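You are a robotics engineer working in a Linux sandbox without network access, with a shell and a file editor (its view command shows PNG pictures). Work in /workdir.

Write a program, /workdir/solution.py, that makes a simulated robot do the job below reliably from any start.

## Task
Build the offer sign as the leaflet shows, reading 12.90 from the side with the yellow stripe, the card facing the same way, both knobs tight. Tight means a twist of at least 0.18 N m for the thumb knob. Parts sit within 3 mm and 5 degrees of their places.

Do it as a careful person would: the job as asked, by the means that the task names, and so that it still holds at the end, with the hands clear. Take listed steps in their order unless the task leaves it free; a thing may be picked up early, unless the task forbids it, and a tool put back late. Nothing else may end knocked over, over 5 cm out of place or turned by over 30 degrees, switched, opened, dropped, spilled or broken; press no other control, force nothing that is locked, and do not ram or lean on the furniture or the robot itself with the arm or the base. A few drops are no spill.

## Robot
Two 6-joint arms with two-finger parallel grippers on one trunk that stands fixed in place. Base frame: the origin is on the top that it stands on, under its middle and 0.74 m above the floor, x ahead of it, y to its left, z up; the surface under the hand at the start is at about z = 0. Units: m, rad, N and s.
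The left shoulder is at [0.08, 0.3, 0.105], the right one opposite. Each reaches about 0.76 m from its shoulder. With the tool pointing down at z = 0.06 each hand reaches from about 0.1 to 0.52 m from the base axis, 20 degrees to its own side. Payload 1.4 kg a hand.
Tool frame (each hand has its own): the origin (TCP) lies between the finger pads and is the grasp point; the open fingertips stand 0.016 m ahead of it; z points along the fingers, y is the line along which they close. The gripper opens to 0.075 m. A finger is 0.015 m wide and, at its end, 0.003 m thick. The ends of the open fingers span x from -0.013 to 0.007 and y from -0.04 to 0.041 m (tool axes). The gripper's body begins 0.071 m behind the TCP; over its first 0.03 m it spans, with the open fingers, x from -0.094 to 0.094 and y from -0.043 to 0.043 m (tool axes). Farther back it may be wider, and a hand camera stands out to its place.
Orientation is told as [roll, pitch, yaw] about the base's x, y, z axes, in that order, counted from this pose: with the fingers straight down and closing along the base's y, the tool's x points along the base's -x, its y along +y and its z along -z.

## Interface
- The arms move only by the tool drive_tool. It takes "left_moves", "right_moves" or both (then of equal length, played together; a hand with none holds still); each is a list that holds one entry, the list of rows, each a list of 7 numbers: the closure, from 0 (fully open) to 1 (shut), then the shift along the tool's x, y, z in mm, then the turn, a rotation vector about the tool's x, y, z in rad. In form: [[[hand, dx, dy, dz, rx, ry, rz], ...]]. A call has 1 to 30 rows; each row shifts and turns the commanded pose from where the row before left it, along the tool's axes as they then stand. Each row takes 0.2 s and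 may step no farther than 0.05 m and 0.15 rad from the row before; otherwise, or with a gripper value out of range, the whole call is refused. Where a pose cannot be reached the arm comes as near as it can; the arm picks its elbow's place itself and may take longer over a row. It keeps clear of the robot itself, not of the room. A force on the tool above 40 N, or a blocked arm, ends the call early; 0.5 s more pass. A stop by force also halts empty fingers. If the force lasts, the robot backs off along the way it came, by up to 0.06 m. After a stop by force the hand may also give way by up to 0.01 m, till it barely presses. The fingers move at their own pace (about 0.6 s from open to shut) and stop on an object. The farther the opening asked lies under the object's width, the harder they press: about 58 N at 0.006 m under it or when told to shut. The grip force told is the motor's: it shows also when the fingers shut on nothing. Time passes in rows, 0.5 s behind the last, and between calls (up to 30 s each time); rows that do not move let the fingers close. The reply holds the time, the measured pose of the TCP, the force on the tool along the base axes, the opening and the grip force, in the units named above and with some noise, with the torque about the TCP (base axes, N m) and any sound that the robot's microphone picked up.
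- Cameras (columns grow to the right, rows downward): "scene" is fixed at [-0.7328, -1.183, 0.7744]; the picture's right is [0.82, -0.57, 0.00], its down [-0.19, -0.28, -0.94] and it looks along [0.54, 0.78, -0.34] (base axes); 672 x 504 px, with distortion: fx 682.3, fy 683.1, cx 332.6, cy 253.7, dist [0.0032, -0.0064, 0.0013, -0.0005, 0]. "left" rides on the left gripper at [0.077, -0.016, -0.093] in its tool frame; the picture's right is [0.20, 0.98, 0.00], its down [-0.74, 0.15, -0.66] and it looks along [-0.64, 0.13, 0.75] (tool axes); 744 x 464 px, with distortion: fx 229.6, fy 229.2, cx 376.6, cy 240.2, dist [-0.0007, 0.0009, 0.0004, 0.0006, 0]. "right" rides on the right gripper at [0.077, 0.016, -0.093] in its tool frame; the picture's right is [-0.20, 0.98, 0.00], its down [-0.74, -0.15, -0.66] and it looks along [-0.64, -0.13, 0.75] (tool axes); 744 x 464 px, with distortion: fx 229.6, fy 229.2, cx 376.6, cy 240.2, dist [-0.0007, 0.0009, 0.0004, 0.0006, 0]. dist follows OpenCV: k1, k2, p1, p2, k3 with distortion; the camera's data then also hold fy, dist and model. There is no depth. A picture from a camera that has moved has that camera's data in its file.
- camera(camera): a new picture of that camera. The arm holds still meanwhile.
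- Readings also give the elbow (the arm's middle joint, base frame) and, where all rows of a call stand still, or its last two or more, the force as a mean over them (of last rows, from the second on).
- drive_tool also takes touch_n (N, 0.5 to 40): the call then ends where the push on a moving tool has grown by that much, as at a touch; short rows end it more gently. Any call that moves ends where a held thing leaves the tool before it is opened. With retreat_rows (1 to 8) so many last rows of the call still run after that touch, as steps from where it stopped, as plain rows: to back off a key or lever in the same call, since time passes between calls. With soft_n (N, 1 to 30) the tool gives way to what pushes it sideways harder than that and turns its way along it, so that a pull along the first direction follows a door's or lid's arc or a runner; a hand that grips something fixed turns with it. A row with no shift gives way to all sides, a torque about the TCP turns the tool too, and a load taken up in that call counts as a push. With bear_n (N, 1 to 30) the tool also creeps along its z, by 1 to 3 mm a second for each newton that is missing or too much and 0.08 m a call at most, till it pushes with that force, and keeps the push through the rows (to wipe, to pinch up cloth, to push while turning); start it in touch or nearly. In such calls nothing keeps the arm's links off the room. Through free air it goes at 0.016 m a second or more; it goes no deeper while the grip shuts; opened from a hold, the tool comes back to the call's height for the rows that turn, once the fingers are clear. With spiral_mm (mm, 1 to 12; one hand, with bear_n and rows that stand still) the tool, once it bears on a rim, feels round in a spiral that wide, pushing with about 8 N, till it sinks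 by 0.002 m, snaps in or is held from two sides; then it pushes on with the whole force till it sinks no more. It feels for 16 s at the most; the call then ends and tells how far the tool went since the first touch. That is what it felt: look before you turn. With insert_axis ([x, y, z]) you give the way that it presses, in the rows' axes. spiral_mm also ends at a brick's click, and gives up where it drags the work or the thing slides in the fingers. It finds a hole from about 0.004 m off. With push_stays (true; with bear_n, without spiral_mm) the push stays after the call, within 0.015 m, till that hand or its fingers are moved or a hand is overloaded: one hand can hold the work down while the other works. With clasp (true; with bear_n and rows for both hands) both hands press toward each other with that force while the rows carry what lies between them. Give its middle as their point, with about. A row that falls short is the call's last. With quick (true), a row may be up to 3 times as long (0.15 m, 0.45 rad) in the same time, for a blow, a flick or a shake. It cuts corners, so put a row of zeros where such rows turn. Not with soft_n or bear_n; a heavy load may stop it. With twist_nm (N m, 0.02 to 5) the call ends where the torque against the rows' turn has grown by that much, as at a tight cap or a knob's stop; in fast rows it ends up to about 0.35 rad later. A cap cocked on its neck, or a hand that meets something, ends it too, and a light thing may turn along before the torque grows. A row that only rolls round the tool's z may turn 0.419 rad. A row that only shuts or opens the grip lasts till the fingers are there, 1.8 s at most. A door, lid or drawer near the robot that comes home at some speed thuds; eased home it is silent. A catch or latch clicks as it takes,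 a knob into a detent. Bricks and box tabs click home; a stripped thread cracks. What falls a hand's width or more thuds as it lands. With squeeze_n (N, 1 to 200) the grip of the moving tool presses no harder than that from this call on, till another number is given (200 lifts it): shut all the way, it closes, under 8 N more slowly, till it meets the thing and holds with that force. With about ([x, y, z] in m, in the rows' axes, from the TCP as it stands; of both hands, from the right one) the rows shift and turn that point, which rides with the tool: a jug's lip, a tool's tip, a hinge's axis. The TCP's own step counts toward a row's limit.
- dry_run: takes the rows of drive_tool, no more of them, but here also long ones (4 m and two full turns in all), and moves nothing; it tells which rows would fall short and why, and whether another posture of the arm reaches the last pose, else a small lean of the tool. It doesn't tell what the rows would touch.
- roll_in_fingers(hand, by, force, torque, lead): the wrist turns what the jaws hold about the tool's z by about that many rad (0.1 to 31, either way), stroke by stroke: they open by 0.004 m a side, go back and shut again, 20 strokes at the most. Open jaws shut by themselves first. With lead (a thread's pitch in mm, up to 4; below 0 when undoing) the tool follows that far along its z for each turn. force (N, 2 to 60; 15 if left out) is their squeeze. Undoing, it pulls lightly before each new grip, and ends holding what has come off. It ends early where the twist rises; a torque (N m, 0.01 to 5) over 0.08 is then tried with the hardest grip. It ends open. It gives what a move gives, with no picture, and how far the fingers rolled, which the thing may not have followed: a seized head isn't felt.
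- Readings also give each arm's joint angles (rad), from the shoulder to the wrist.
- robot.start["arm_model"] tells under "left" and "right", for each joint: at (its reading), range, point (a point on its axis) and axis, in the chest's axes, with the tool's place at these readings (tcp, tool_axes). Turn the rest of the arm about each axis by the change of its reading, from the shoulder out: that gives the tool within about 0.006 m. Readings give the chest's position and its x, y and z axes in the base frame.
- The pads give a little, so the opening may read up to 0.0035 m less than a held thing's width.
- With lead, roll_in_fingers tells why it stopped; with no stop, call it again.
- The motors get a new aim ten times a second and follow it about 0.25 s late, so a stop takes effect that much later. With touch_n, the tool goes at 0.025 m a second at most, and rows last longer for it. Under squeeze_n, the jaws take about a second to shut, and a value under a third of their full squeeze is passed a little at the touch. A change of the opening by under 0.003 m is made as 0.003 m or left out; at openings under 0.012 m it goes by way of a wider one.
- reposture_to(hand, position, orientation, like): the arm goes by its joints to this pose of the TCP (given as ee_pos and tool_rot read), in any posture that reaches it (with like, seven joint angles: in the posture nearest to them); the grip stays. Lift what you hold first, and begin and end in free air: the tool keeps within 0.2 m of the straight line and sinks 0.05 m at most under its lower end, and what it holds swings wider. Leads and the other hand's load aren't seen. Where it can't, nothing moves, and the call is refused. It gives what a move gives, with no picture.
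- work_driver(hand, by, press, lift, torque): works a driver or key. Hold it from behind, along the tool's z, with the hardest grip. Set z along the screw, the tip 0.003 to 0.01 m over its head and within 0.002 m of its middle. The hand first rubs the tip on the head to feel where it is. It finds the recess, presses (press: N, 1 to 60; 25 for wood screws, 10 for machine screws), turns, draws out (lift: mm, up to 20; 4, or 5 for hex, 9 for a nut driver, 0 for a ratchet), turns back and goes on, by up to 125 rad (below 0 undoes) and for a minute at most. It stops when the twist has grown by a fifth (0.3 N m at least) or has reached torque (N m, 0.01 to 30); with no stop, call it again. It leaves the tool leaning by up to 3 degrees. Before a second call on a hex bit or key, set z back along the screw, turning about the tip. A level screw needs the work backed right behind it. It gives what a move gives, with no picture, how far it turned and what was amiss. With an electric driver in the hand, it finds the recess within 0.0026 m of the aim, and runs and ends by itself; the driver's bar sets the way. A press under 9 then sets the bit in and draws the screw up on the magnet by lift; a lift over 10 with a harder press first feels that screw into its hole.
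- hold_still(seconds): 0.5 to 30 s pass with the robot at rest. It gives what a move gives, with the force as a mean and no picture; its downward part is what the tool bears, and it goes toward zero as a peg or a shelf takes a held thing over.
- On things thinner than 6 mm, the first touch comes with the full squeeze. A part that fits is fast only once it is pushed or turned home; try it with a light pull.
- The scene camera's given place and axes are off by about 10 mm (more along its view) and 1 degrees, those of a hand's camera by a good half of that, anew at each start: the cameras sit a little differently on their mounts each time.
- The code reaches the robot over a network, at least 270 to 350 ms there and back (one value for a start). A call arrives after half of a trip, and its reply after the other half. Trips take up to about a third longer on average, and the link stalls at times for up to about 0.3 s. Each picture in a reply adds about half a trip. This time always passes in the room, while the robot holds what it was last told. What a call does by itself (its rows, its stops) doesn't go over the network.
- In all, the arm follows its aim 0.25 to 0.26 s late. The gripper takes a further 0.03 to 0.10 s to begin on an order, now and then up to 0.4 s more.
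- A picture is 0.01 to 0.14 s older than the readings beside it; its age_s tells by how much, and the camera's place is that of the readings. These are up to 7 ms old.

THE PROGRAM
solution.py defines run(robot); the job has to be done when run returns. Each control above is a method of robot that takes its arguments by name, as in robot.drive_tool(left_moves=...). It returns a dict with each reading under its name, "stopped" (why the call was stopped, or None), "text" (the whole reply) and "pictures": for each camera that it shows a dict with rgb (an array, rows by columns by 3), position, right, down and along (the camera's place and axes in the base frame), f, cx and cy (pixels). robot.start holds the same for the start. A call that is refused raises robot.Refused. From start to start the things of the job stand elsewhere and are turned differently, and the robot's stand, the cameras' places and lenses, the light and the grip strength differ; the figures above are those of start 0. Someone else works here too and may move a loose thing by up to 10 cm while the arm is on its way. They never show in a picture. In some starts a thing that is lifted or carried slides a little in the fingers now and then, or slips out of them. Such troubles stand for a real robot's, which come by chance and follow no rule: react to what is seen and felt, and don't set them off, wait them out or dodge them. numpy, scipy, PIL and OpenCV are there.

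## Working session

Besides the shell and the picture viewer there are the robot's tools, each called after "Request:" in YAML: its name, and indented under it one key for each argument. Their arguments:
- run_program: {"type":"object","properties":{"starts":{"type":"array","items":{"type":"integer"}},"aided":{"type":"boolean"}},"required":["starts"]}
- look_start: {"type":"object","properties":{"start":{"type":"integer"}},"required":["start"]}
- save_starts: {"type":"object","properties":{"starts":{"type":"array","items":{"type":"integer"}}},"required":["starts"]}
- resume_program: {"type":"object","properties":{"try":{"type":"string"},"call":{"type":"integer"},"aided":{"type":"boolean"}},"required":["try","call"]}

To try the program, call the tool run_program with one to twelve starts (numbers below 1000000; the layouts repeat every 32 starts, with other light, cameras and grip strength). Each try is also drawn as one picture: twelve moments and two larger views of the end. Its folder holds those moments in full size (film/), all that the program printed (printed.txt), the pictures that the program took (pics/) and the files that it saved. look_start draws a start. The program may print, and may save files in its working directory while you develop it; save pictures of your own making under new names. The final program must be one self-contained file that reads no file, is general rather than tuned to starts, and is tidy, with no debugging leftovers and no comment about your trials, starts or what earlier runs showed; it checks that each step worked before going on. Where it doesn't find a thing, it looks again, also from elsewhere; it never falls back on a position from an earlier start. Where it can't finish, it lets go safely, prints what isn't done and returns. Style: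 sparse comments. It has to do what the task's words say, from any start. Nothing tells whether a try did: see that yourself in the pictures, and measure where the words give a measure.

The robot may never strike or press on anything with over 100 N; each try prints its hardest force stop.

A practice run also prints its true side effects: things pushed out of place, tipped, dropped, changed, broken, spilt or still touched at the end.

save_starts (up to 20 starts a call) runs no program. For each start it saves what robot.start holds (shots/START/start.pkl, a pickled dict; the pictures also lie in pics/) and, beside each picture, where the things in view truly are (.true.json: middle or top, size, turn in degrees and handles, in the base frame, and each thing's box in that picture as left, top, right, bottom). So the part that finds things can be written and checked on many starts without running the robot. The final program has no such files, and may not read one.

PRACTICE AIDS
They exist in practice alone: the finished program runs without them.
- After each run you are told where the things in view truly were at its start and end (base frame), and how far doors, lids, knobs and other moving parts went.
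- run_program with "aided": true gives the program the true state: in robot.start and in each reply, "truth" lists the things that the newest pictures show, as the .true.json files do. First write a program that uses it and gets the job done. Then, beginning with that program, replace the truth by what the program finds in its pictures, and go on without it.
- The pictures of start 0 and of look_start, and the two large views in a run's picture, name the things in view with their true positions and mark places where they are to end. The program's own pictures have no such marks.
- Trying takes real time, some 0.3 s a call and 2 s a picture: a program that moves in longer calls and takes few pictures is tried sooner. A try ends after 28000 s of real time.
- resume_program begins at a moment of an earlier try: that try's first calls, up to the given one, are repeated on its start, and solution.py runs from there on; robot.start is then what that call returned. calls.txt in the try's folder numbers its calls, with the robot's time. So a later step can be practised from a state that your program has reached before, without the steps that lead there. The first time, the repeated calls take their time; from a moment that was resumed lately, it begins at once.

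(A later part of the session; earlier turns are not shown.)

View /workdir/view/a.png

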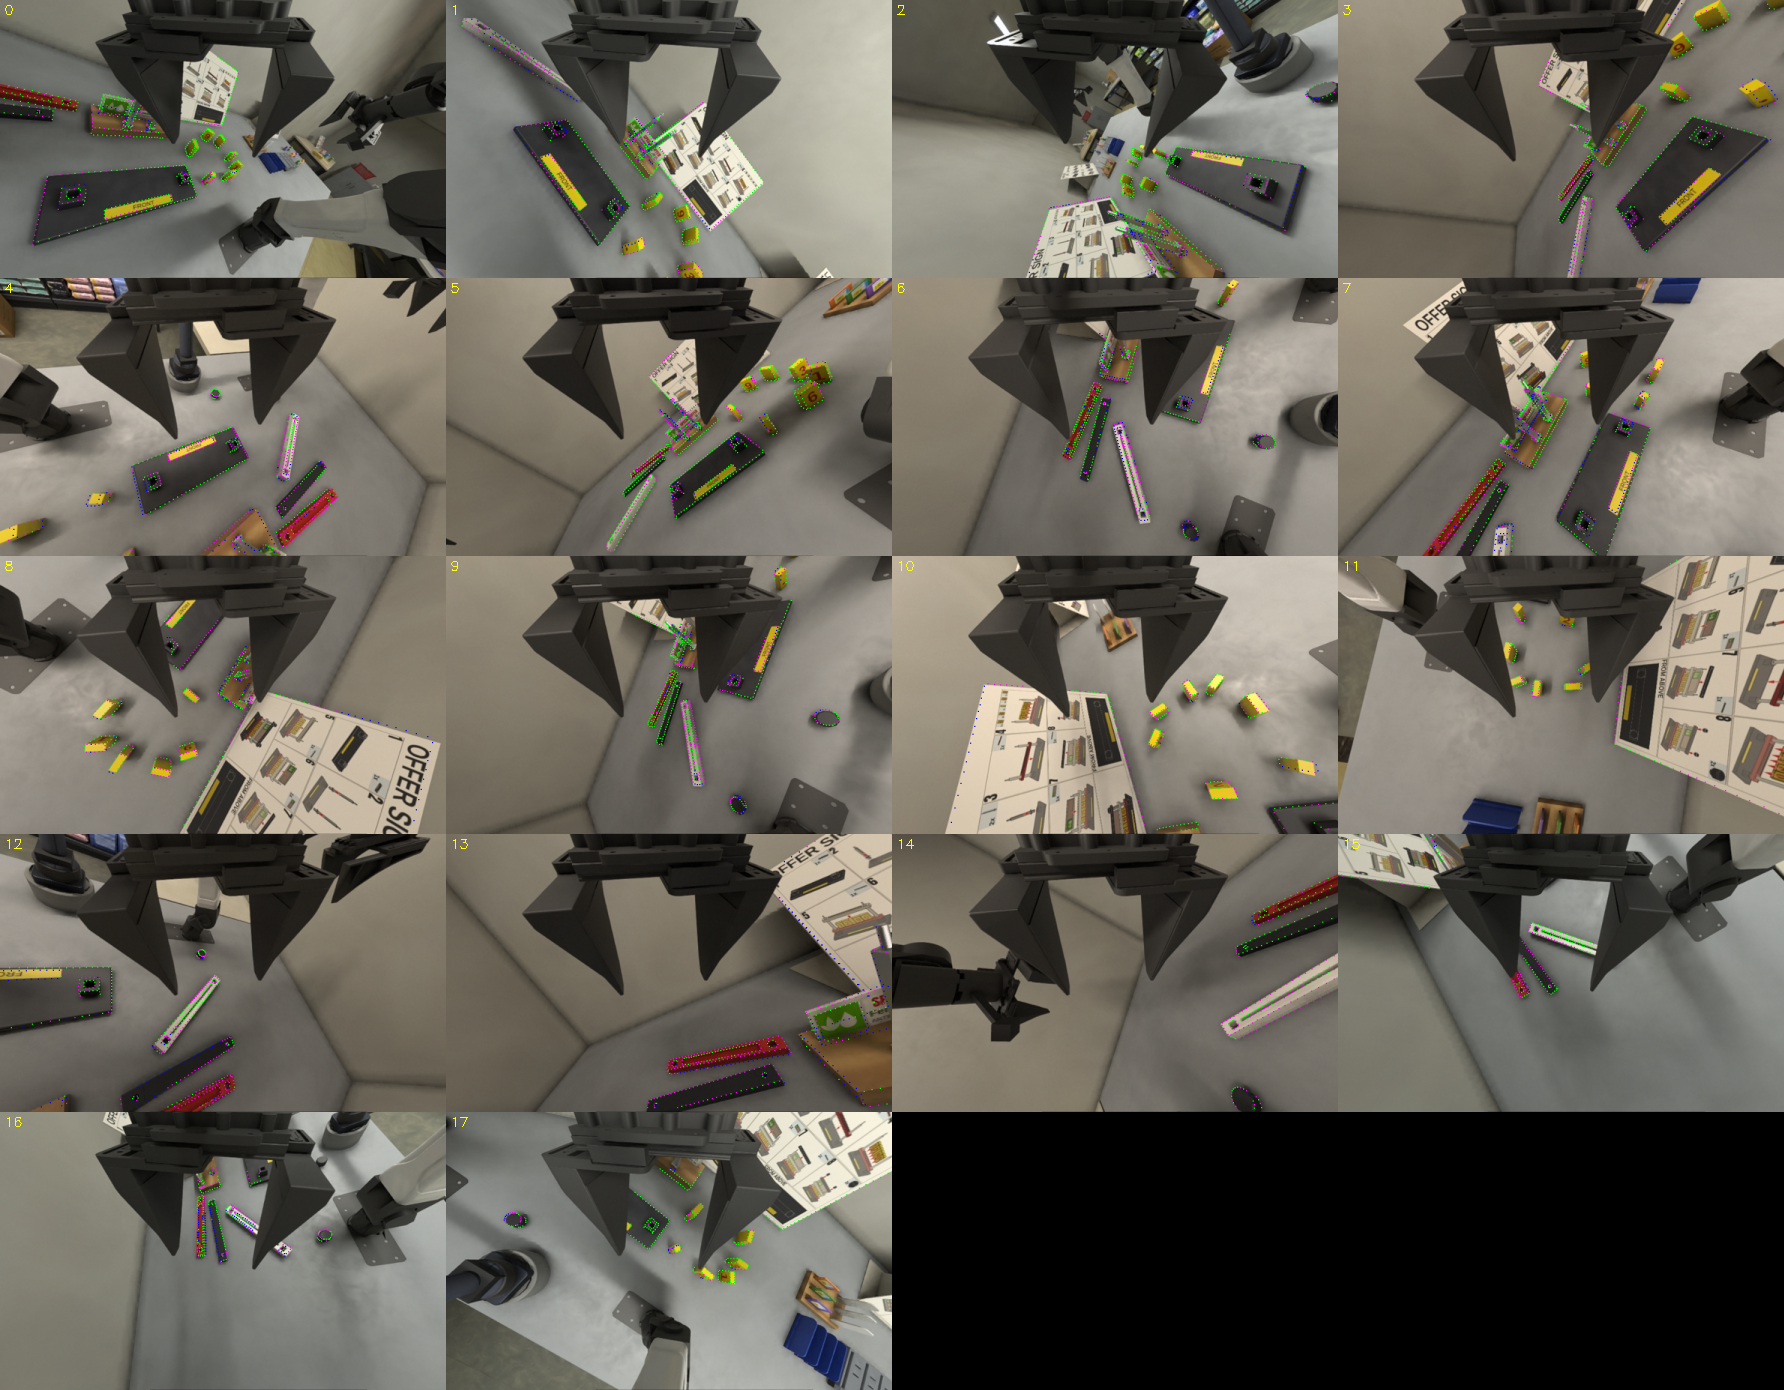

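```bash
cd /workdir && python - <<'E'
import sys;sys.path.insert(0,'dev')
from off import *
j=restore(latest(1))
ims=[];lab=[]
for n,*r in compare(j,j.truth):
    if not n.endswith('tile'): continue
    t=r[2];T=t.T@frame(R=rot(2,-np.radians(round(r[1]/90)*90)))
    X,Z=np.meshgrid(np.arange(-20,20,.25),np.arange(27,-27,-.25));P=np.stack([X,0*X-7,Z],-1)*MM
    c=[]
    for p in j.pictures[12:]:
        e=apply(inv(T),pos(p.pose()));res=-e[1]/norm(e)**2
        if res>0 and in_sight(p,apply(T,P[::20,::20].reshape(-1,3)),j.boxes([t])).mean()>.9: c.append((res,p))
    c.sort(key=lambda x:-x[0])
    for k in range(3):
        if k<len(c):
            res,p=c[k];j.take_in(p,[t]);T=t.T@frame(R=rot(2,-np.radians(round(r[1]/90)*90)))
            im=p.sample(p.pixels(apply(inv(p.pose())@T,P.reshape(-1,3))).reshape(*X.shape,2))[...,::-1].astype(np.uint8);lab.append('%s %.1f'%(n.split()[1],res))
        else: im=np.zeros((*X.shape,3),np.uint8);lab.append('')
        ims.append(im)
mont(ims,'view/a.png',9,1,lab)
E
```

```text
(no output)
```

View /workdir/view/a.png

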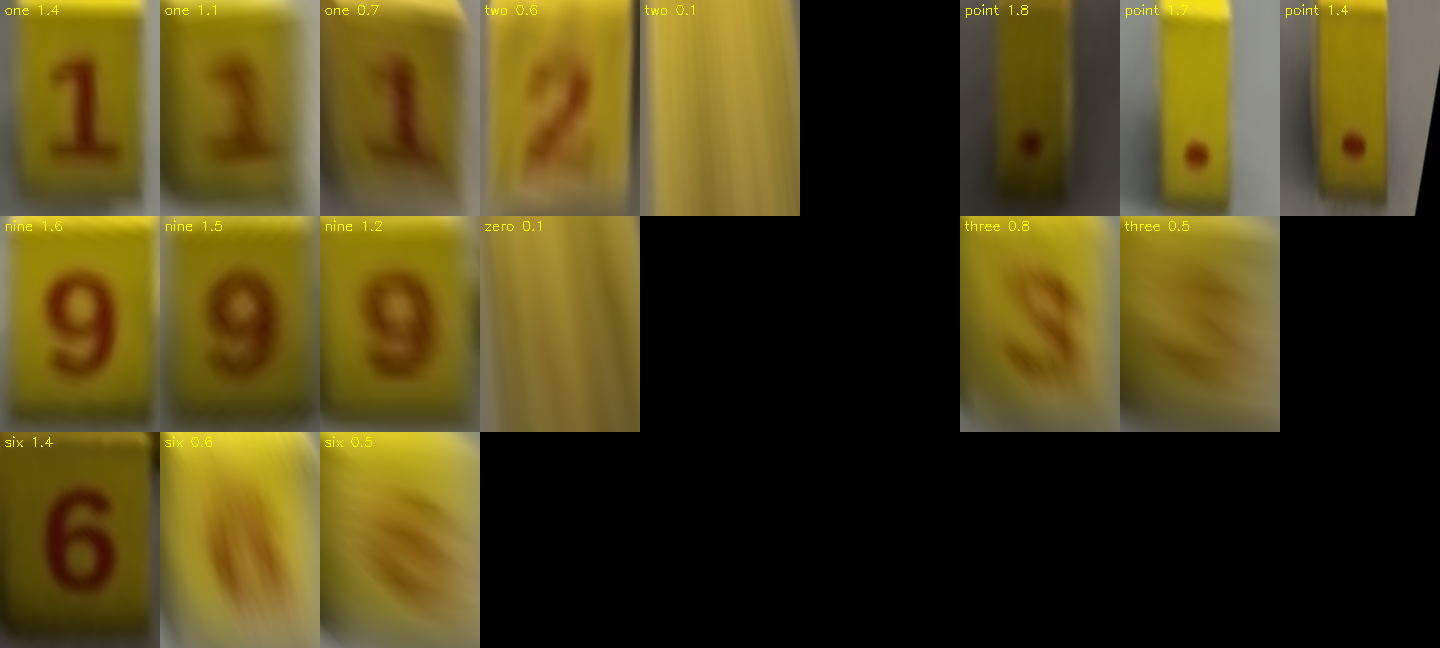

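```bash
cd /workdir && tail -3 runs/009_start1/calls.txt && cat > dev/r_settle.py <<'E'
def run(robot):
    robot=Rec(robot);job=restore('/workdir/runs/009_start1/survey.pkl',robot);d=job.drive;log=[]
    a=job.arms[0]
    T=frame((0.27,0.06,0.13),rot(2,-0.3)@rot(1,-0.35)@DOWN);q0=a.solve(T);job.go(a,q0)
    def rec(tag): log.append((tag,a.aim.copy(),a.q.copy(),a.goal.copy(),np.array(robot.last['left_ee_pos'])))
    # slow staircase, all joints together
    for sgn in (1,-1):
        for k in range(36):
            d.send(a,[a.aim+sgn*0.002]);rec(('stair',sgn,k))
    rng=np.random.default_rng(1)
    for trial in range(4):
        g=q0+rng.normal(size=6)*0.05
        # B: back off and come again
        d.travel(a,[g-0.03]);aim=g+a.lag[1]
        for it in range(4):
            d.send(a,[aim-2*FRICTION_LAG-0.015]+[aim-x for x in (0.02,0.012,0.006,0.002,0)]);a.goal=g;rec(('B',trial,it));aim=aim+(g-a.q)*(1 if it==0 else .6)
        # C: dither
        aim=g.copy()
        for it in range(4):
            d.send(a,[aim+(-1)**k*FRICTION_LAG*x for k,x in enumerate(np.linspace(2.4,0.6,12))]+[aim]);rec(('C',trial,it));aim=aim+(g-a.q)*(1 if it==0 else .7)
        # D: kicks from the middle
        for it in range(4):
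            e=g-a.q;d.send(a,[aim+np.sign(e)*FRICTION_LAG*(abs(e)>0.0012)*1.4+e,aim]);rec(('D',trial,it))
    pickle.dump(log,open('log.pkl','wb'))
E
python tools/build.py dev/common.py dev/r_settle.py
```

```text
75 226.1 s drive_tool
76 226.5 s camera
77 235.3 s drive_tool
```

Request:
resume_program:
  try: "009_start1"
  call: 77
  aided: true

```text
start 1: the program ran to its end; ended at 459 s after 125 calls; force stops 0; side effects: none; picture: runs/010_start1/film.png
truly, at the start (base frame, m): tile rail middle [0.493, 0.174, 0.007], turned 86.0 degrees; card rail middle [0.317, 0.245, 0.01], turned -54.0 degrees; top rail middle [0.435, 0.208, 0.006], turned -86.0 degrees; sign post middle [0.425, -0.038, 0.091], turned -87.0 degrees; sign post middle [0.429, -0.098, 0.091], turned -87.0 degrees; offer card middle [0.471, -0.066, 0.043], turned -87.0 degrees; figure one tile middle [0.267, -0.393, 0.025], turned -148.0 degrees; figure two tile middle [0.353, -0.216, 0.025], turned -6.0 degrees; decimal point tile middle [0.239, -0.23, 0.025], turned -120.0 degrees; figure nine tile middle [0.425, -0.326, 0.025], turned -134.0 degrees; figure zero tile middle [0.395, -0.381, 0.025], turned 13.0 degrees; thumb knob middle [0.154, 0.312, 0.01], turned -22.0 degrees; thumb knob middle [0.083, 0.077, 0.01], turned 121.0 degrees; figure three tile middle [0.315, -0.4, 0.025], turned -86.0 degrees; figure six tile middle [0.235, -0.33, 0.025], turned -92.0 degrees; offer sign leaflet middle [0.618, -0.289, 0.133], turned -88.0 degrees
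truly, at the end (base frame, m): tile rail middle [0.493, 0.174, 0.007], turned 86.0 degrees; card rail middle [0.317, 0.245, 0.01], turned -54.0 degrees; top rail middle [0.435, 0.208, 0.006], turned -86.0 degrees; sign post middle [0.429, -0.098, 0.091], turned -87.0 degrees; offer card middle [0.471, -0.066, 0.043], turned -87.0 degrees; figure one tile middle [0.267, -0.393, 0.025], turned -148.0 degrees; figure two tile middle [0.353, -0.216, 0.025], turned -6.0 degrees; decimal point tile middle [0.239, -0.23, 0.025], turned -120.0 degrees; figure nine tile middle [0.425, -0.326, 0.025], turned -134.0 degrees; figure zero tile middle [0.395, -0.381, 0.025], turned 13.0 degrees; thumb knob middle [0.154, 0.312, 0.01], turned -22.0 degrees; thumb knob middle [0.083, 0.077, 0.01], turned 121.0 degrees; sign base middle [0.25, -0.05, 0.018], turned -90.0 degrees; post holder middle [0.447, -0.067, 0.012], turned -87.0 degrees; figure three tile middle [0.315, -0.4, 0.025], turned -86.0 degrees; figure six tile middle [0.235, -0.33, 0.025], turned -92.0 degrees
```

```bash
cd /workdir && head -5 runs/010_start1/calls.txt; python - <<'E'
import sys;sys.path.insert(0,'dev')
from off import *
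L=pickle.load(open('runs/010_start1/log.pkl','rb'))
q0=L[0][2]
for tag,aim,q,g,p in L:
    if tag[0]=='stair':
        if tag[2]%2==0 or tag[1]>0 and tag[2]>20: print(tag[1:],((q-q0)*1000).round().astype(int),((aim-q)*1000).round().astype(int))
    else:
        e=between(chain(g)[2],chain(q)[2]);print(tag,((q-g)*1000).round(1),((aim-g)*1000).round().astype(int),(e[:3]*1000).round(1))
E
```

```text
1 1.6 s reposture_to
2 4.7 s drive_tool
3 7.8 s drive_tool
4 8.9 s reposture_to
5 11.9 s drive_tool
(1, 0) [0 0 0 0 0 0] [-3 12 16 -7 15 11]
(1, 2) [4 3 2 0 2 4] [-3 13 18 -3 17 11]
(1, 4) [ 4  8  9  2 11  7] [ 1 12 15 -1 12 12]
(1, 6) [ 7 14 13  2 13 11] [ 2 10 15  3 14 12]
(1, 8) [ 9 19 16  2 14 16] [ 4  9 16  7 17 11]
(1, 10) [11 22 20  2 21 23] [ 6 10 16 11 14  8]
(1, 12) [12 28 26  4 25 28] [ 9  8 14 13 14  7]
(1, 14) [18 28 32  6 25 28] [ 7 12 12 15 18 11]
(1, 16) [19 33 32 11 35 34] [10 11 16 14 12  9]
(1, 18) [26 35 37 18 35 37] [ 7 13 15 11 16 10]
(1, 20) [30 35 49 20 44 42] [ 7 17  7 13 11  9]
(1, 21) [30 40 49 21 46 42] [ 9 14  9 14 11 11]
(1, 22) [32 43 49 23 46 46] [ 9 13 11 14 13  9]
(1, 23) [37 43 53 25 46 46] [ 6 15  9 14 15 11]
(1, 24) [40 43 63 27 46 47] [ 5 17  1 14 17 12]
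(1, 25) [39 43 63 27 54 54] [ 8 19  3 16 11  7]
(1, 26) [39 43 67 27 54 54] [10 21  1 18 13  9]
(1, 27) [42 52 67 28 54 56] [ 9 14  3 19 15  9]
(1, 28) [46 59 67 30 54 58] [ 7  9  5 19 17  9]
(1, 29) [49 64 67 35 54 60] [ 6  6  7 16 19  9]
(1, 30) [49 64 67 40 61 63] [ 8  8  9 13 14  8]
(1, 31) [49 64 68 42 63 63] [10 10 10 13 14 10]
(1, 32) [53 64 68 42 61 65] [ 8 12 12 15 18 10]
(1, 33) [54 68 68 47 61 68] [ 9 10 14 12 20  9]
(1, 34) [54 75 68 51 70 74] [11  5 16 10 13  5]
(1, 35) [56 75 70 51 72 75] [11  7 16 12 13  6]
(-1, 0) [54 75 70 53 72 75] [11  5 14  8 11  4]
(-1, 2) [54 75 70 53 72 75] [ 7  1 10  4  7  0]
(-1, 4) [54 75 68 53 70 75] [ 3 -3  8  0  5 -4]
(-1, 6) [53 75 68 51 70 74] [ 0 -7  4 -2  1 -7]
(-1, 8) [51 73 68 51 70 74] [ -2  -9   0  -6  -3 -11]
(-1, 10) [49 73 68 51 68 70] [ -4 -13  -4 -10  -5 -11]
(-1, 12) [49 73 68 47 67 67] [ -8 -17  -8 -10  -8 -12]
(-1, 14) [46 73 63 46 63 60] [ -9 -21  -7 -13  -8  -9]
(-1, 16) [37 73 58 44 60 58] [ -4 -25  -6 -15  -9 -11]
(-1, 18) [32 71 58 37 56 58] [ -3 -27 -10 -12  -9 -15]
(-1, 20) [32 68 58 33 49 53] [ -7 -28 -14 -12  -6 -14]
(-1, 22) [28 64 47 32 46 46] [ -7 -28  -7 -15  -7 -11]
(-1, 24) [25 62 40 30 42 42] [ -8 -30  -4 -17  -7 -11]
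(-1, 26) [21 54 40 23 39 37] [ -8 -26  -8 -14  -8 -10]
(-1, 28) [18 54 39 20 35 34] [ -9 -30 -11 -15  -8 -11]
(-1, 30) [11 45 35 14 32 30] [ -6 -25 -11 -13  -9 -11]
(-1, 32) [ 7 43 32 13 28 28] [ -6 -27 -12 -16  -9 -13]
(-1, 34) [ 2 36 28  6 25 25] [ -5 -24 -12 -13 -10 -14]
('B', 0, 0) [ 2.2 -3.4  4.3  2.6 -1.3  7.6] [14 -1 19 17 10 12] [-0.9  1.3 -0.3]
('B', 0, 1) [ 2.2 -8.4 -1.7  2.6 -5.3 -6.4] [12  2 15 15 11  4] [-0.3  0.4  3. ]
('B', 0, 2) [-0.8 -6.4 -1.7  0.6  3.7 -4.4] [10  7 16 13 14  8] [0.4 0.3 2.6]
('B', 0, 3) [ 6.2 -4.4 -0.7  0.6 -5.3 -4.4] [11 11 17 13 12 11] [0.9 1.1 1.5]
('C', 0, 0) [-4.8  3.6  1.3  2.6 -0.3  0.6] [0 0 0 0 0 0] [-1.8 -0.5 -1.7]
('C', 0, 1) [  0.2   2.6 -12.7   5.6  -1.3   3.6] [ 5 -4 -1 -3  0 -1] [ 1.1 -1.6  2.7]
('C', 0, 2) [ 4.2 -1.4  6.3 -1.4 -0.3  0.6] [ 5 -5  8 -7  1 -3] [ 0.1  1.9 -1.4]
('C', 0, 3) [-2.8 -3.4 -1.7  2.6  1.7  3.6] [ 2 -4  3 -6  1 -3] [-0.7 -0.5  1.5]
('D', 0, 0) [ 4.2  3.6 -1.7 -6.4 -1.3 -8.4] [ 4 -2  4 -7  0 -6] [ 2.3 -0.3 -0.4]
('D', 0, 1) [ 2.2  3.6 -0.7 -2.4 -0.3 -1.4] [ 4 -2  4 -7  0 -6] [ 1.  -0.  -0.8]
('D', 0, 2) [ 0.2  3.6 -0.7 -1.4 -0.3  0.6] [ 4 -2  4 -7  0 -6] [ 0.4 -0.4 -0.9]
('D', 0, 3) [ 4.2  3.6 -0.7 -1.4 -0.3  0.6] [ 4 -2  4 -7  0 -6] [ 1.3  0.5 -0.9]
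('B', 1, 0) [  4.3 -15.4  -0.4   1.8  -1.4  -1.5] [14 -1 19  9 10 12] [0.5 1.2 4.7]
('B', 1, 1) [ 3.3 -1.4 -0.4 -4.2  2.6  2.5] [10 14 20  7 11 13] [1.8 0.  0.7]
('B', 1, 2) [-2.7  0.6  1.6 -2.2  0.6  5.5] [ 8 15 20  9 10 12] [-0.6 -0.9 -0.6]
('B', 1, 3) [-3.7  0.6 -5.4  6.8  0.6 -1.5] [ 9 15 19 11  9  8] [-1.  -0.4  1.2]
('C', 1, 0) [-2.7  0.6 -2.4  4.8  3.6  9.5] [0 0 0 0 0 0] [-0.7 -0.2  0.4]
('C', 1, 1) [ 3.3  5.6  8.6 -2.2 -3.4 -8.5] [  3  -1   2  -5  -4 -10] [-0.5  1.9 -4. ]
('C', 1, 2) [-3.7  3.6  2.6 -5.2  0.6 -1.5] [ 0 -5 -4 -3 -1 -4] [-0.4 -1.2 -1.6]
('C', 1, 3) [ 8.3 -3.4 -7.4 -2.2 -1.4 -4.5] [ 3 -7 -5  0 -2 -3] [ 3.4 -0.   3.2]
('D', 1, 0) [ 1.3 -3.4 -0.4  6.8  0.6 -1.5] [-3 -5  0  2 -1  1] [-0.6  1.6  0.9]
('D', 1, 1) [-0.7  0.6 -0.4  2.8  0.6  2.5] [-3 -5  0  2 -1  1] [-0.5  0.2 -0.1]
('D', 1, 2) [-0.7  0.6 -0.4  1.8  0.6 -2.5] [-3 -5  0  2 -1  1] [-0.3  0.3 -0.1]
('D', 1, 3) [-0.7  0.6 -0.4 -2.2  0.6  2.5] [-3 -5  0  2 -1  1] [ 0.3 -0.7  0. ]
('B', 2, 0) [  4.3 -11.2  -2.1  -1.5  -2.   -2.5] [14 -1 19  9 10 12] [1.1 0.5 4.1]
('B', 2, 1) [ 0.3 -6.2 10.9 -8.5  2.   0.5] [10 10 21 10 12 14] [-0.1  0.8 -0.9]
('B', 2, 2) [ 2.3  0.8 -3.1 -0.5 -0.  -1.5] [ 9 14 15 15 11 14] [ 1.1 -0.1  0.7]
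('B', 2, 3) [ 0.3  5.8 -2.1  6.5  2.   5.5] [ 8 13 17 15 11 15] [-0.3  0.7 -1.4]
('C', 2, 0) [ -0.7   5.8 -12.1   8.5   2.    2.5] [0 0 0 0 0 0] [ 0.6 -0.8  1.4]
('C', 2, 1) [-0.7  0.8  4.9 -5.5 -2.   0.5] [ 1 -6 12 -9 -2 -2] [-0.3 -0.6 -1.5]
('C', 2, 2) [-0.7 -3.2 11.9 -0.5 -0.  -4.5] [ 1 -6  9 -5 -1 -3] [-1.8  2.2 -2.5]
('C', 2, 3) [ 0.3 -8.2 -0.1  1.5  2.   2.5] [ 2 -4  0 -4 -1  0] [-0.1  0.7  2.5]
('D', 2, 0) [ 0.3 -1.2 -0.1 -3.5 -0.   0.5] [ 2  2  0 -5 -2 -1] [ 0.6 -0.6  0.6]
('D', 2, 1) [ 0.3 -1.2 -0.1 -0.5 -0.   0.5] [ 2  2  0 -5 -2 -1] [ 0.1 -0.   0.4]
('D', 2, 2) [ 0.3 -1.2 -0.1 -0.5 -0.   0.5] [ 2  2  0 -5 -2 -1] [ 0.1 -0.   0.4]
('D', 2, 3) [-0.7 -1.2 -0.1 -0.5 -0.   0.5] [ 2  2  0 -5 -2 -1] [-0.1 -0.2  0.4]
('B', 3, 0) [  8.5 -15.5   1.4  -4.7   1.3   3.5] [14 -1 19  9 17 16] [2.4 1.7 4.7]
('B', 3, 1) [-2.5 -3.5  1.4 -1.7  3.3  0.5] [ 5 14 18 13 15 13] [-0.2 -0.2  0.8]
('B', 3, 2) [-5.5  0.5 -1.6  3.3  3.3  5.5] [ 7 17 17 14 13 12] [-1.2 -0.8  0.2]
('B', 3, 3) [ 2.5  5.5 -3.6 -1.7 -1.7 -4.5] [10 16 18 12 11  9] [ 1.4 -0.5 -0.6]
('C', 3, 0) [-0.5  0.5 -1.6  7.3  0.3  3.5] [0 0 0 0 0 0] [-1.   0.8 -0. ]
('C', 3, 1) [-0.5  1.5  1.4 -6.7  0.3 -3.5] [ 0 -1  2 -7  0 -4] [ 0.8 -1.  -0.5]
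('C', 3, 2) [-0.5 -1.5  5.4 -6.7  0.3  3.5] [ 1 -2  1 -3  0 -1] [ 0.1 -0.5 -0.8]
('C', 3, 3) [-7.5  3.5 -1.6  9.3  1.3  3.5] [ 1 -1 -3  2 -1 -4] [-2.8 -0.3 -1.1]
('D', 3, 0) [-0.5  3.5 -1.6 -4.7  0.3 -1.5] [ 6 -3 -2 -4 -2 -6] [ 1.  -1.3 -0.4]
('D', 3, 1) [-0.5  3.5 -1.6  5.3  0.3  5.5] [ 6 -3 -2 -4 -2 -6] [-0.6  0.3 -0.9]
('D', 3, 2) [ 1.5  3.5 -1.6  0.3  0.3 -3.5] [ 6 -3 -2 -4 -2 -6] [ 0.7  0.2 -0.6]
('D', 3, 3) [-0.5  1.5  0.4  0.3  0.3  1.5] [ 6 -3 -2 -4 -2 -6] [-0.2 -0.1 -0.6]
```

```bash
cd /workdir && cat > dev/r_hand.py <<'E'
def run(robot):
    robot=Rec(robot);job=restore('/workdir/runs/009_start1/survey.pkl',robot);d=job.drive;log=[]
    L,R=job.arms;job.pictures=[];states=[]
    for q in ([-0.75,0.0,1.4,1.35,0,0],[-0.75,0.0,1.4,1.35,0,1.57],[-0.75,0.0,1.4,1.35,0,-1.57]):
        job.go(L,np.array(q));T=L.tool()
        pts=apply(T,grid([-0.1,0,0.1],[-0.03,0.03],[-0.15,-0.05]))
        for want in (-unit(np.array([0.7,0.7,0])),-unit(np.array([0.4,0.4,0.5]))):
            def merit(shown,rays,q): return 2*shown.mean(1)*ramp(norm(rays.mean(1)),0.5,0.2)*ramp(unit(rays.mean(1))@(want*[-0.3,1,1]/norm(want*[-0.3,1,1])),0.3,1)
            L0=L.q;b=job.other
            pool,picture=job.pools[R],job.windows[R];cams=R.tool(pool)@R.lens()
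            shown=picture.lookup(picture.window,picture.pixels(apply(inv(cams),pts)));w=merit(shown,pos(cams)[:,None]-pts,pool)
            best=np.argsort(-w)[:600];best=best[job.clearance(R,pool[best],FULL_GAP,job.obstacles())>0.03]
            job.go(R,pool[best[0]]);job.look(R);states.append((L.tool(),inv(L.tool())@job.pictures[-1].pose(),L.q.copy()))
        job.park(R)
    job.states=states;dump(job,'hand.pkl')
E
python tools/build.py dev/common.py dev/r_hand.py; python - <<'E'
import sys;sys.path.insert(0,'/workdir/dev')
from off import *
L=pickle.load(open('/workdir/runs/010_start1/log.pkl','rb'))
for tag,aim,q,g,p in L[:14]: print(((p-pos(chain(q)[2])-[.06,.3,.105])*1000).round(2),p,q)
E
```

```text
[0.09 0.35 0.02] [0.2822 0.0555 0.1302] [-0.852   0.051   1.752   0.998   0.1672  0.525 ]
[0.24 0.11 0.23] [0.2822 0.0562 0.1288] [-0.85    0.054   1.754   1.      0.1672  0.529 ]
[-0.61 -0.    0.03] [0.2824 0.0564 0.1287] [-0.848   0.054   1.754   0.998   0.1692  0.529 ]
[-0.01  0.05  0.13] [0.2825 0.0582 0.1273] [-0.85    0.054   1.759   1.      0.1782  0.531 ]
[ 0.27 -0.34  0.26] [0.283  0.0585 0.1253] [-0.848   0.059   1.761   1.      0.1782  0.532 ]
[ 0.01 -0.46  0.61] [0.2828 0.0597 0.1245] [-0.846   0.059   1.765   1.      0.1802  0.534 ]
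[ 0.03 -0.41  0.55] [0.2831 0.0598 0.1226] [-0.845   0.065   1.765   1.      0.1802  0.536 ]
[ 0.09 -0.14  0.38] [0.2833 0.06   0.1209] [-0.845   0.07    1.765   1.      0.1812  0.539 ]
[ 0.23 -0.16  0.15] [0.2834 0.0609 0.1198] [-0.843   0.07    1.768   1.      0.1812  0.541 ]
[ 0.04 -0.5   0.42] [0.2836 0.0615 0.1189] [-0.841   0.072   1.77    1.      0.1832  0.543 ]
[-0.09  0.18 -0.04] [0.2837 0.0629 0.1176] [-0.841   0.073   1.772   1.      0.1882  0.548 ]
[ 0.01 -0.32  0.3 ] [0.2838 0.0633 0.117 ] [-0.841   0.075   1.773   1.002   0.1922  0.55  ]
[-0.28  0.38  0.14] [0.2829 0.065  0.1142] [-0.84    0.079   1.778   1.002   0.1922  0.553 ]
[ 0.17 -0.56  0.39] [0.2834 0.0669 0.1127] [-0.834   0.079   1.784   1.004   0.1922  0.553 ]
```

Request:
resume_program:
  try: "009_start1"
  call: 77

```text
start 1: the program ran to its end; ended at 301 s after 18 calls; force stops 0; side effects: none; picture: runs/011_start1/film.png
truly, at the start (base frame, m): tile rail middle [0.493, 0.174, 0.007], turned 86.0 degrees; card rail middle [0.317, 0.245, 0.01], turned -54.0 degrees; top rail middle [0.435, 0.208, 0.006], turned -86.0 degrees; sign post middle [0.425, -0.038, 0.091], turned -87.0 degrees; sign post middle [0.429, -0.098, 0.091], turned -87.0 degrees; offer card middle [0.471, -0.066, 0.043], turned -87.0 degrees; figure one tile middle [0.267, -0.393, 0.025], turned -148.0 degrees; figure two tile middle [0.353, -0.216, 0.025], turned -6.0 degrees; decimal point tile middle [0.239, -0.23, 0.025], turned -120.0 degrees; figure nine tile middle [0.425, -0.326, 0.025], turned -134.0 degrees; figure zero tile middle [0.395, -0.381, 0.025], turned 13.0 degrees; thumb knob middle [0.154, 0.312, 0.01], turned -22.0 degrees; thumb knob middle [0.083, 0.077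, 0.01], turned 121.0 degrees; figure three tile middle [0.315, -0.4, 0.025], turned -86.0 degrees; figure six tile middle [0.235, -0.33, 0.025], turned -92.0 degrees; offer sign leaflet middle [0.618, -0.289, 0.133], turned -88.0 degrees
truly, at the end (base frame, m): tile rail middle [0.493, 0.174, 0.007], turned 86.0 degrees; card rail middle [0.317, 0.245, 0.01], turned -54.0 degrees; top rail middle [0.435, 0.208, 0.006], turned -86.0 degrees; sign post middle [0.429, -0.098, 0.091], turned -87.0 degrees; offer card middle [0.471, -0.066, 0.043], turned -87.0 degrees; figure one tile middle [0.267, -0.393, 0.025], turned -148.0 degrees; figure two tile middle [0.353, -0.216, 0.025], turned -6.0 degrees; decimal point tile middle [0.239, -0.23, 0.025], turned -120.0 degrees; figure nine tile middle [0.425, -0.326, 0.025], turned -134.0 degrees; figure zero tile middle [0.395, -0.381, 0.025], turned 13.0 degrees; thumb knob middle [0.154, 0.312, 0.01], turned -22.0 degrees; thumb knob middle [0.083, 0.077, 0.01], turned 121.0 degrees; sign base middle [0.25, -0.05, 0.018], turned -90.0 degrees; post holder middle [0.447, -0.067, 0.012], turned -87.0 degrees; figure three tile middle [0.315, -0.4, 0.025], turned -86.0 degrees; figure six tile middle [0.235, -0.33, 0.025], turned -92.0 degrees
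```

```bash
cd /workdir && cat runs/011_start1/pics/*right.json | head -c 900; echo; python - <<'E'
import sys;sys.path.insert(0,'/workdir/dev')
from off import *
S=pickle.load(open('shots/1/start.pkl','rb'));print({k:v for k,v in S['pictures']['left'].items() if k!='rgb'});print(S['left_ee_pos'],S['left_tool_rot'])
L=pickle.load(open('runs/005_start1/log.pkl','rb'));print(type(L),len(L),[type(x) for x in L[0]])
last=None;rows=[]
a=Arm('left',0)
for n,kw,r in L:
    if isinstance(r,dict) and 'left_ee_pos' in r: last=r
    if n=='camera' and kw['camera']=='left':
        s=r['pictures']['left'];C=frame(s['position'],np.array([s['right'],s['down'],s['along']]).T)
        T=frame(last['left_ee_pos'],Rotation.from_euler('xyz',last['left_tool_rot']).as_matrix()@DOWN)
        a.read(last);T2=shifted(chain(a.q)[2],a.home)
        rows.append(np.r_[between(a.lens(),inv(T)@C),between(a.lens(),inv(T2)@C)]*1000)
rows=np.array(rows);print(len(rows));print(rows[:12].round(1));print(rows.mean(0).round(2),rows.std(0).round(2))
j=restore('runs/011_start1/hand.pkl');ims=[]
for p,(T,_,q) in zip(j.pictures,j.states):
    im=draw(p,[],2,flip=False);c,r=j.arms[0].balls(q,.075);s=apply(inv(p.pose()),c);u=p.pixels(s)
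    for ui,si,ri in list(zip(u,s,r))[72:]: cv2.circle(im,tuple(((ui+.5)*2).astype(int).tolist()),int(2*ri*230/si[2]),(0,255,0),1)
    u=p.pixels(apply(inv(p.pose())@T,[0,0,-.1]));ims.append((255*(cv2.getRectSubPix(im,(600,600),tuple((2*u).tolist()))/255.)**.6).astype(np.uint8))
mont(ims,'view/a.png',3,1)
E
```

```text
{"position": [0.321, -0.1507, 0.2848], "right": [-0.5324, -0.2505, -0.8086], "down": [-0.5605, -0.6116, 0.5584], "along": [-0.6343, 0.7506, 0.1852], "f": 229.6, "cx": 376.6, "cy": 240.2, "fy": 229.2, "dist": [-0.0007, 0.0009, 0.0004, 0.0006, 0], "model": "radial", "age_s": 0.086}{"position": [0.2744, -0.1223, 0.1865], "right": [-0.6327, -0.3039, -0.7122], "down": [-0.4631, -0.5886, 0.6626], "along": [-0.6206, 0.7491, 0.2316], "f": 229.6, "cx": 376.6, "cy": 240.2, "fy": 229.2, "dist": [-0.0007, 0.0009, 0.0004, 0.0006, 0], "model": "radial", "age_s": 0.086}{"position": [0.2558, -0.217, 0.3454], "right": [-0.8195, -0.2839, -0.498], "down": [-0.3975, -0.3443, 0.8505], "along": [-0.413, 0.8949, 0.1692], "f": 229.6, "cx": 376.6, "cy": 240.2, "fy": 229.2, "dist": [-0.0007, 0.0009, 0.0004, 0.0006, 0], "model": "radial", "age_s": 0.077}{"position": [0.3753, -0.1471, 0.2624], "right": [-0.9467, -0
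{'position': array([0.3211, 0.2774, 0.2151]), 'right': array([-0.2092,  0.9778, -0.0096]), 'down': array([0.7459, 0.1658, 0.6452]), 'along': array([ 0.6324,  0.1278, -0.764 ]), 'f': 229.6, 'cx': 376.6, 'cy': 240.2, 'fy': 229.2, 'dist': array([-0.0007,  0.0009,  0.0004,  0.0006,  0.    ]), 'model': 'radial', 'age_s': 0.083}
[0.3977, 0.2936, 0.1205] [-0.012, 0.01, 0.005]
<class 'list'> 175 [<class 'str'>, <class 'NoneType'>, <class 'dict'>]
0
[]
nan nan<stdin>:14: RuntimeWarning: Mean of empty slice.
numpy/_core/_methods.py:144: RuntimeWarning: invalid value encountered in scalar divide
  ret = ret.dtype.type(ret / rcount)
numpy/_core/_methods.py:222: RuntimeWarning: Degrees of freedom <= 0 for slice
  ret = _var(a, axis=axis, dtype=dtype, out=out, ddof=ddof,
numpy/_core/_methods.py:180: RuntimeWarning: invalid value encountered in divide
  arrmean = um.true_divide(arrmean, div, out=arrmean,
numpy/_core/_methods.py:214: RuntimeWarning: invalid value encountered in scalar divide
  ret = ret.dtype.type(ret / rcount)
```

View /workdir/view/a.png

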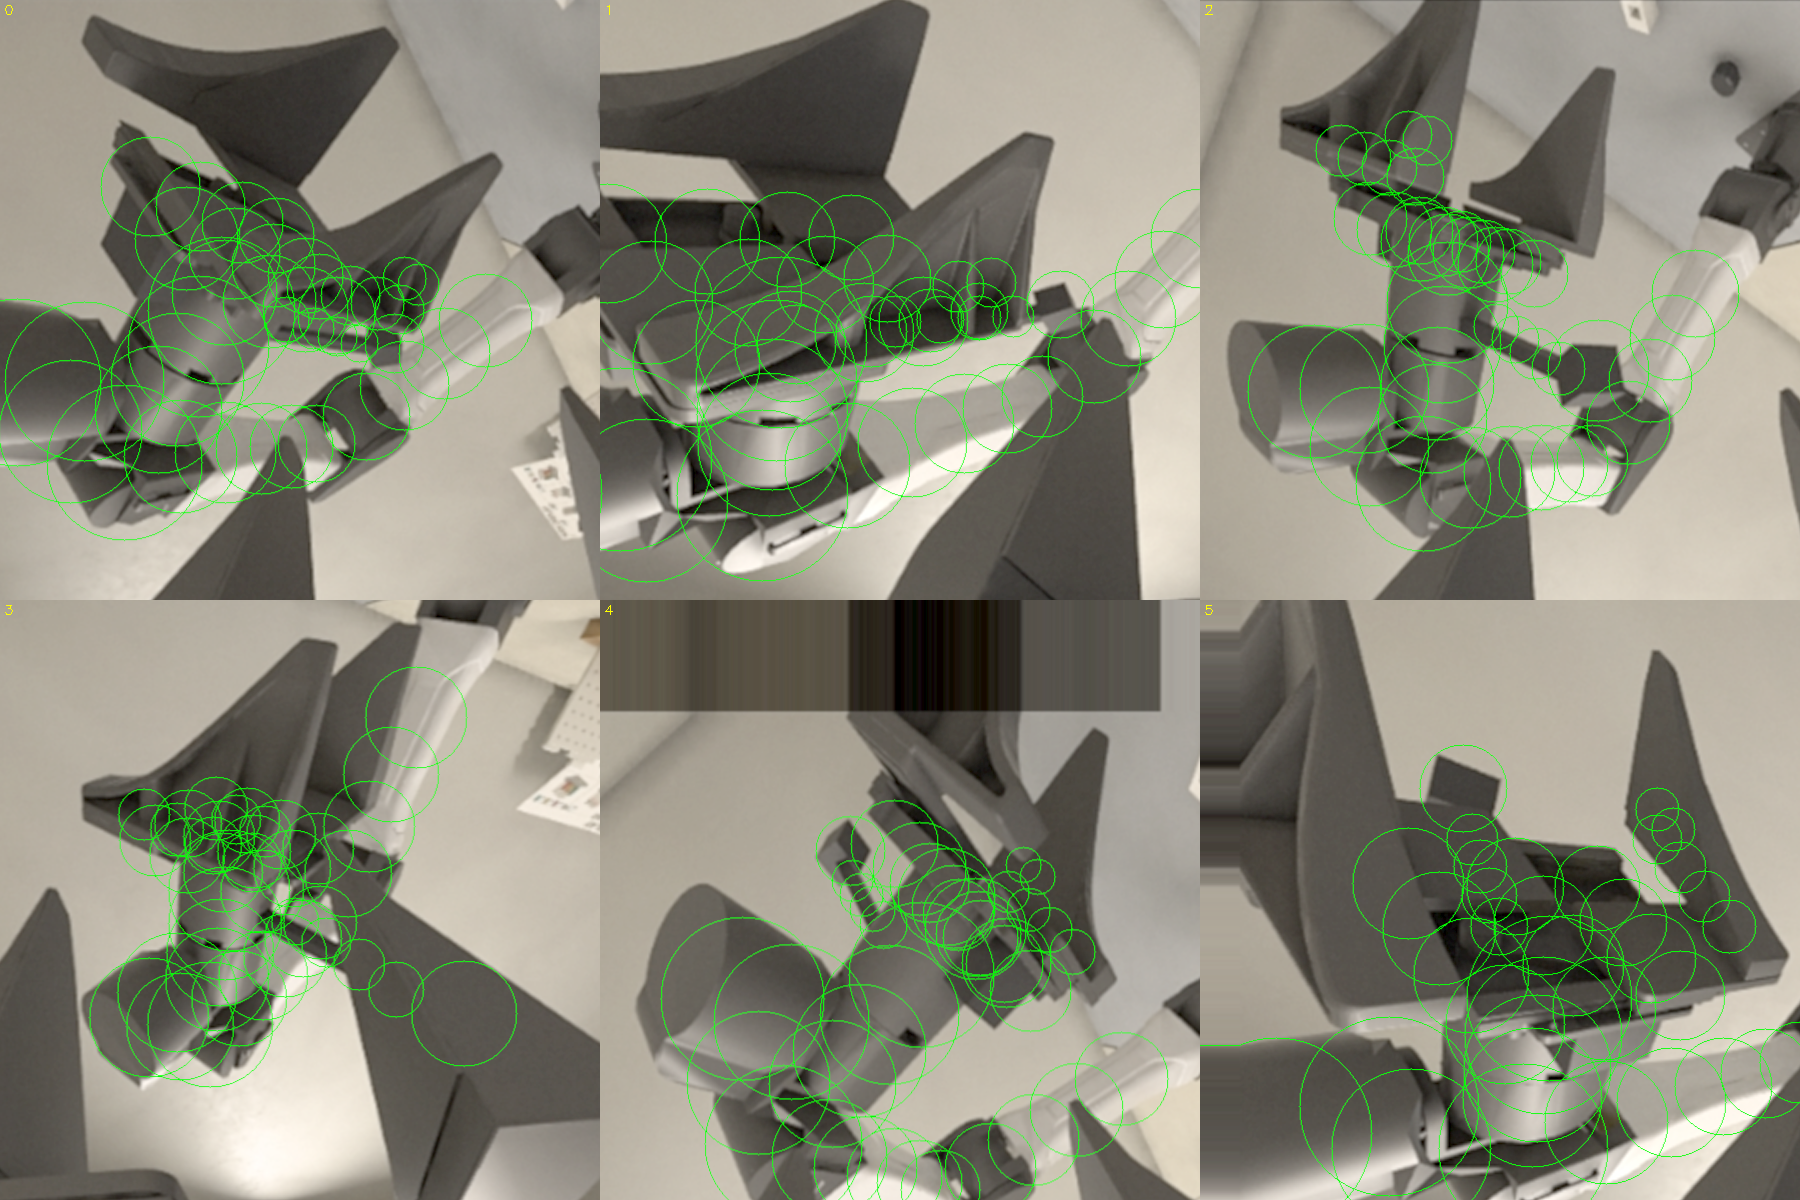

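```bash
cd /workdir && python - <<'E'
import sys;sys.path.insert(0,'/workdir/dev')
from off import *
print(len(FINGER))
j=restore('runs/011_start1/hand.pkl');ims=[];a=j.arms[0]
def wire(im,p,T,lo,hi,k,c):
    C=grid([0,1],[0,1],[0,1]);P=np.where(C>0,hi,lo)*MM;u=(p.pixels(apply(inv(p.pose())@T,P))+.5)*k
    for i in range(8):
        for m in range(i):
            if abs(C[i]-C[m]).sum()==1: cv2.line(im,tuple(u[i].astype(int).tolist()),tuple(u[m].astype(int).tolist()),c,1)
for n in (2,4,5,1,3,0):
    p=j.pictures[n];T=a.tool(j.states[n][2]);k=4
    im=(255*(draw(p,[],k,flip=False)/255.)**.55).astype(np.uint8)
    wire(im,p,T@a.lens(),(-14,-14,-28),(14,14,-3),k,(0,255,0))
    wire(im,p,T,(-94,-43,-101),(6,43,-71),k,(0,0,255))
    wire(im,p,T,(-7,37.5,10),(7,40,16),k,(255,0,0));wire(im,p,T,(-7,-40,10),(7,-37.5,16),k,(255,0,0))
    u=p.pixels(apply(inv(p.pose())@T,[0.02,0,-.07]));ims.append(cv2.getRectSubPix(im,(620,620),tuple((k*u).tolist())))
mont(ims,'view/a.png',3,1)
L=pickle.load(open('runs/005_start1/log.pkl','rb'))
last=None;rows=[]
for n,kw,r in L:
    if isinstance(r,dict) and 'left_ee_pos' in r: last=r
    if isinstance(r,dict) and list(r.get('pictures') or [])==['left']:
        s=r['pictures']['left'];C=frame(s['position'],np.array([s['right'],s['down'],s['along']]).T)
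        T=frame(last['left_ee_pos'],Rotation.from_euler('xyz',last['left_tool_rot']).as_matrix()@DOWN)
        a.read(last);T2=shifted(chain(a.q)[2],a.home)
        rows.append(np.r_[between(a.lens(),inv(T)@C),between(a.lens(),inv(T2)@C)]*1000)
rows=np.array(rows);print(len(rows));print(rows[:8].round(1));print(rows.mean(0).round(2),rows.std(0).round(2))
E
```

```text
39
49
[[ -0.4   4.6  -0.8  -7.6   4.9  -7.7  -0.5   4.5  -0.8  -7.6   4.4  -7.7]
 [ -0.4   4.6  -0.8  -7.7   4.8  -8.4  -0.5   4.6  -0.8  -7.7   4.4  -8.4]
 [ -0.4   4.7  -0.7  -7.5   4.5  -7.7  -0.5   4.8  -0.8  -7.5   4.1  -7.7]
 [ -0.4   4.5  -0.7  -7.7   4.5  -8.7  -0.2   4.8  -0.5  -7.7   6.1  -8.7]
 [ -0.4   4.6  -0.7  -7.5   4.6  -7.9  -0.2   4.8  -0.5  -7.5   6.1  -7.9]
 [ -0.4   4.5  -0.7  -7.5   4.6  -8.   -0.2   4.8  -0.5  -7.6   6.2  -7.9]
 [ -0.6   6.   -0.6  -2.4   1.9   6.8  -0.8   6.1  -0.7  -2.    1.    8.1]
 [ -1.7   0.6   0.2  -0.1  -4.2 -35.8  -2.1   0.4   0.3   0.4  -5.  -33.8]]
[ -0.48   4.62  -0.55  -8.27   2.9  -10.56  -0.49   4.6   -0.55  -8.4    2.63 -10.57] [ 1.41  3.33  1.36 17.26 11.22 19.53  1.44  3.34  1.35 16.96 10.98 19.47]
```

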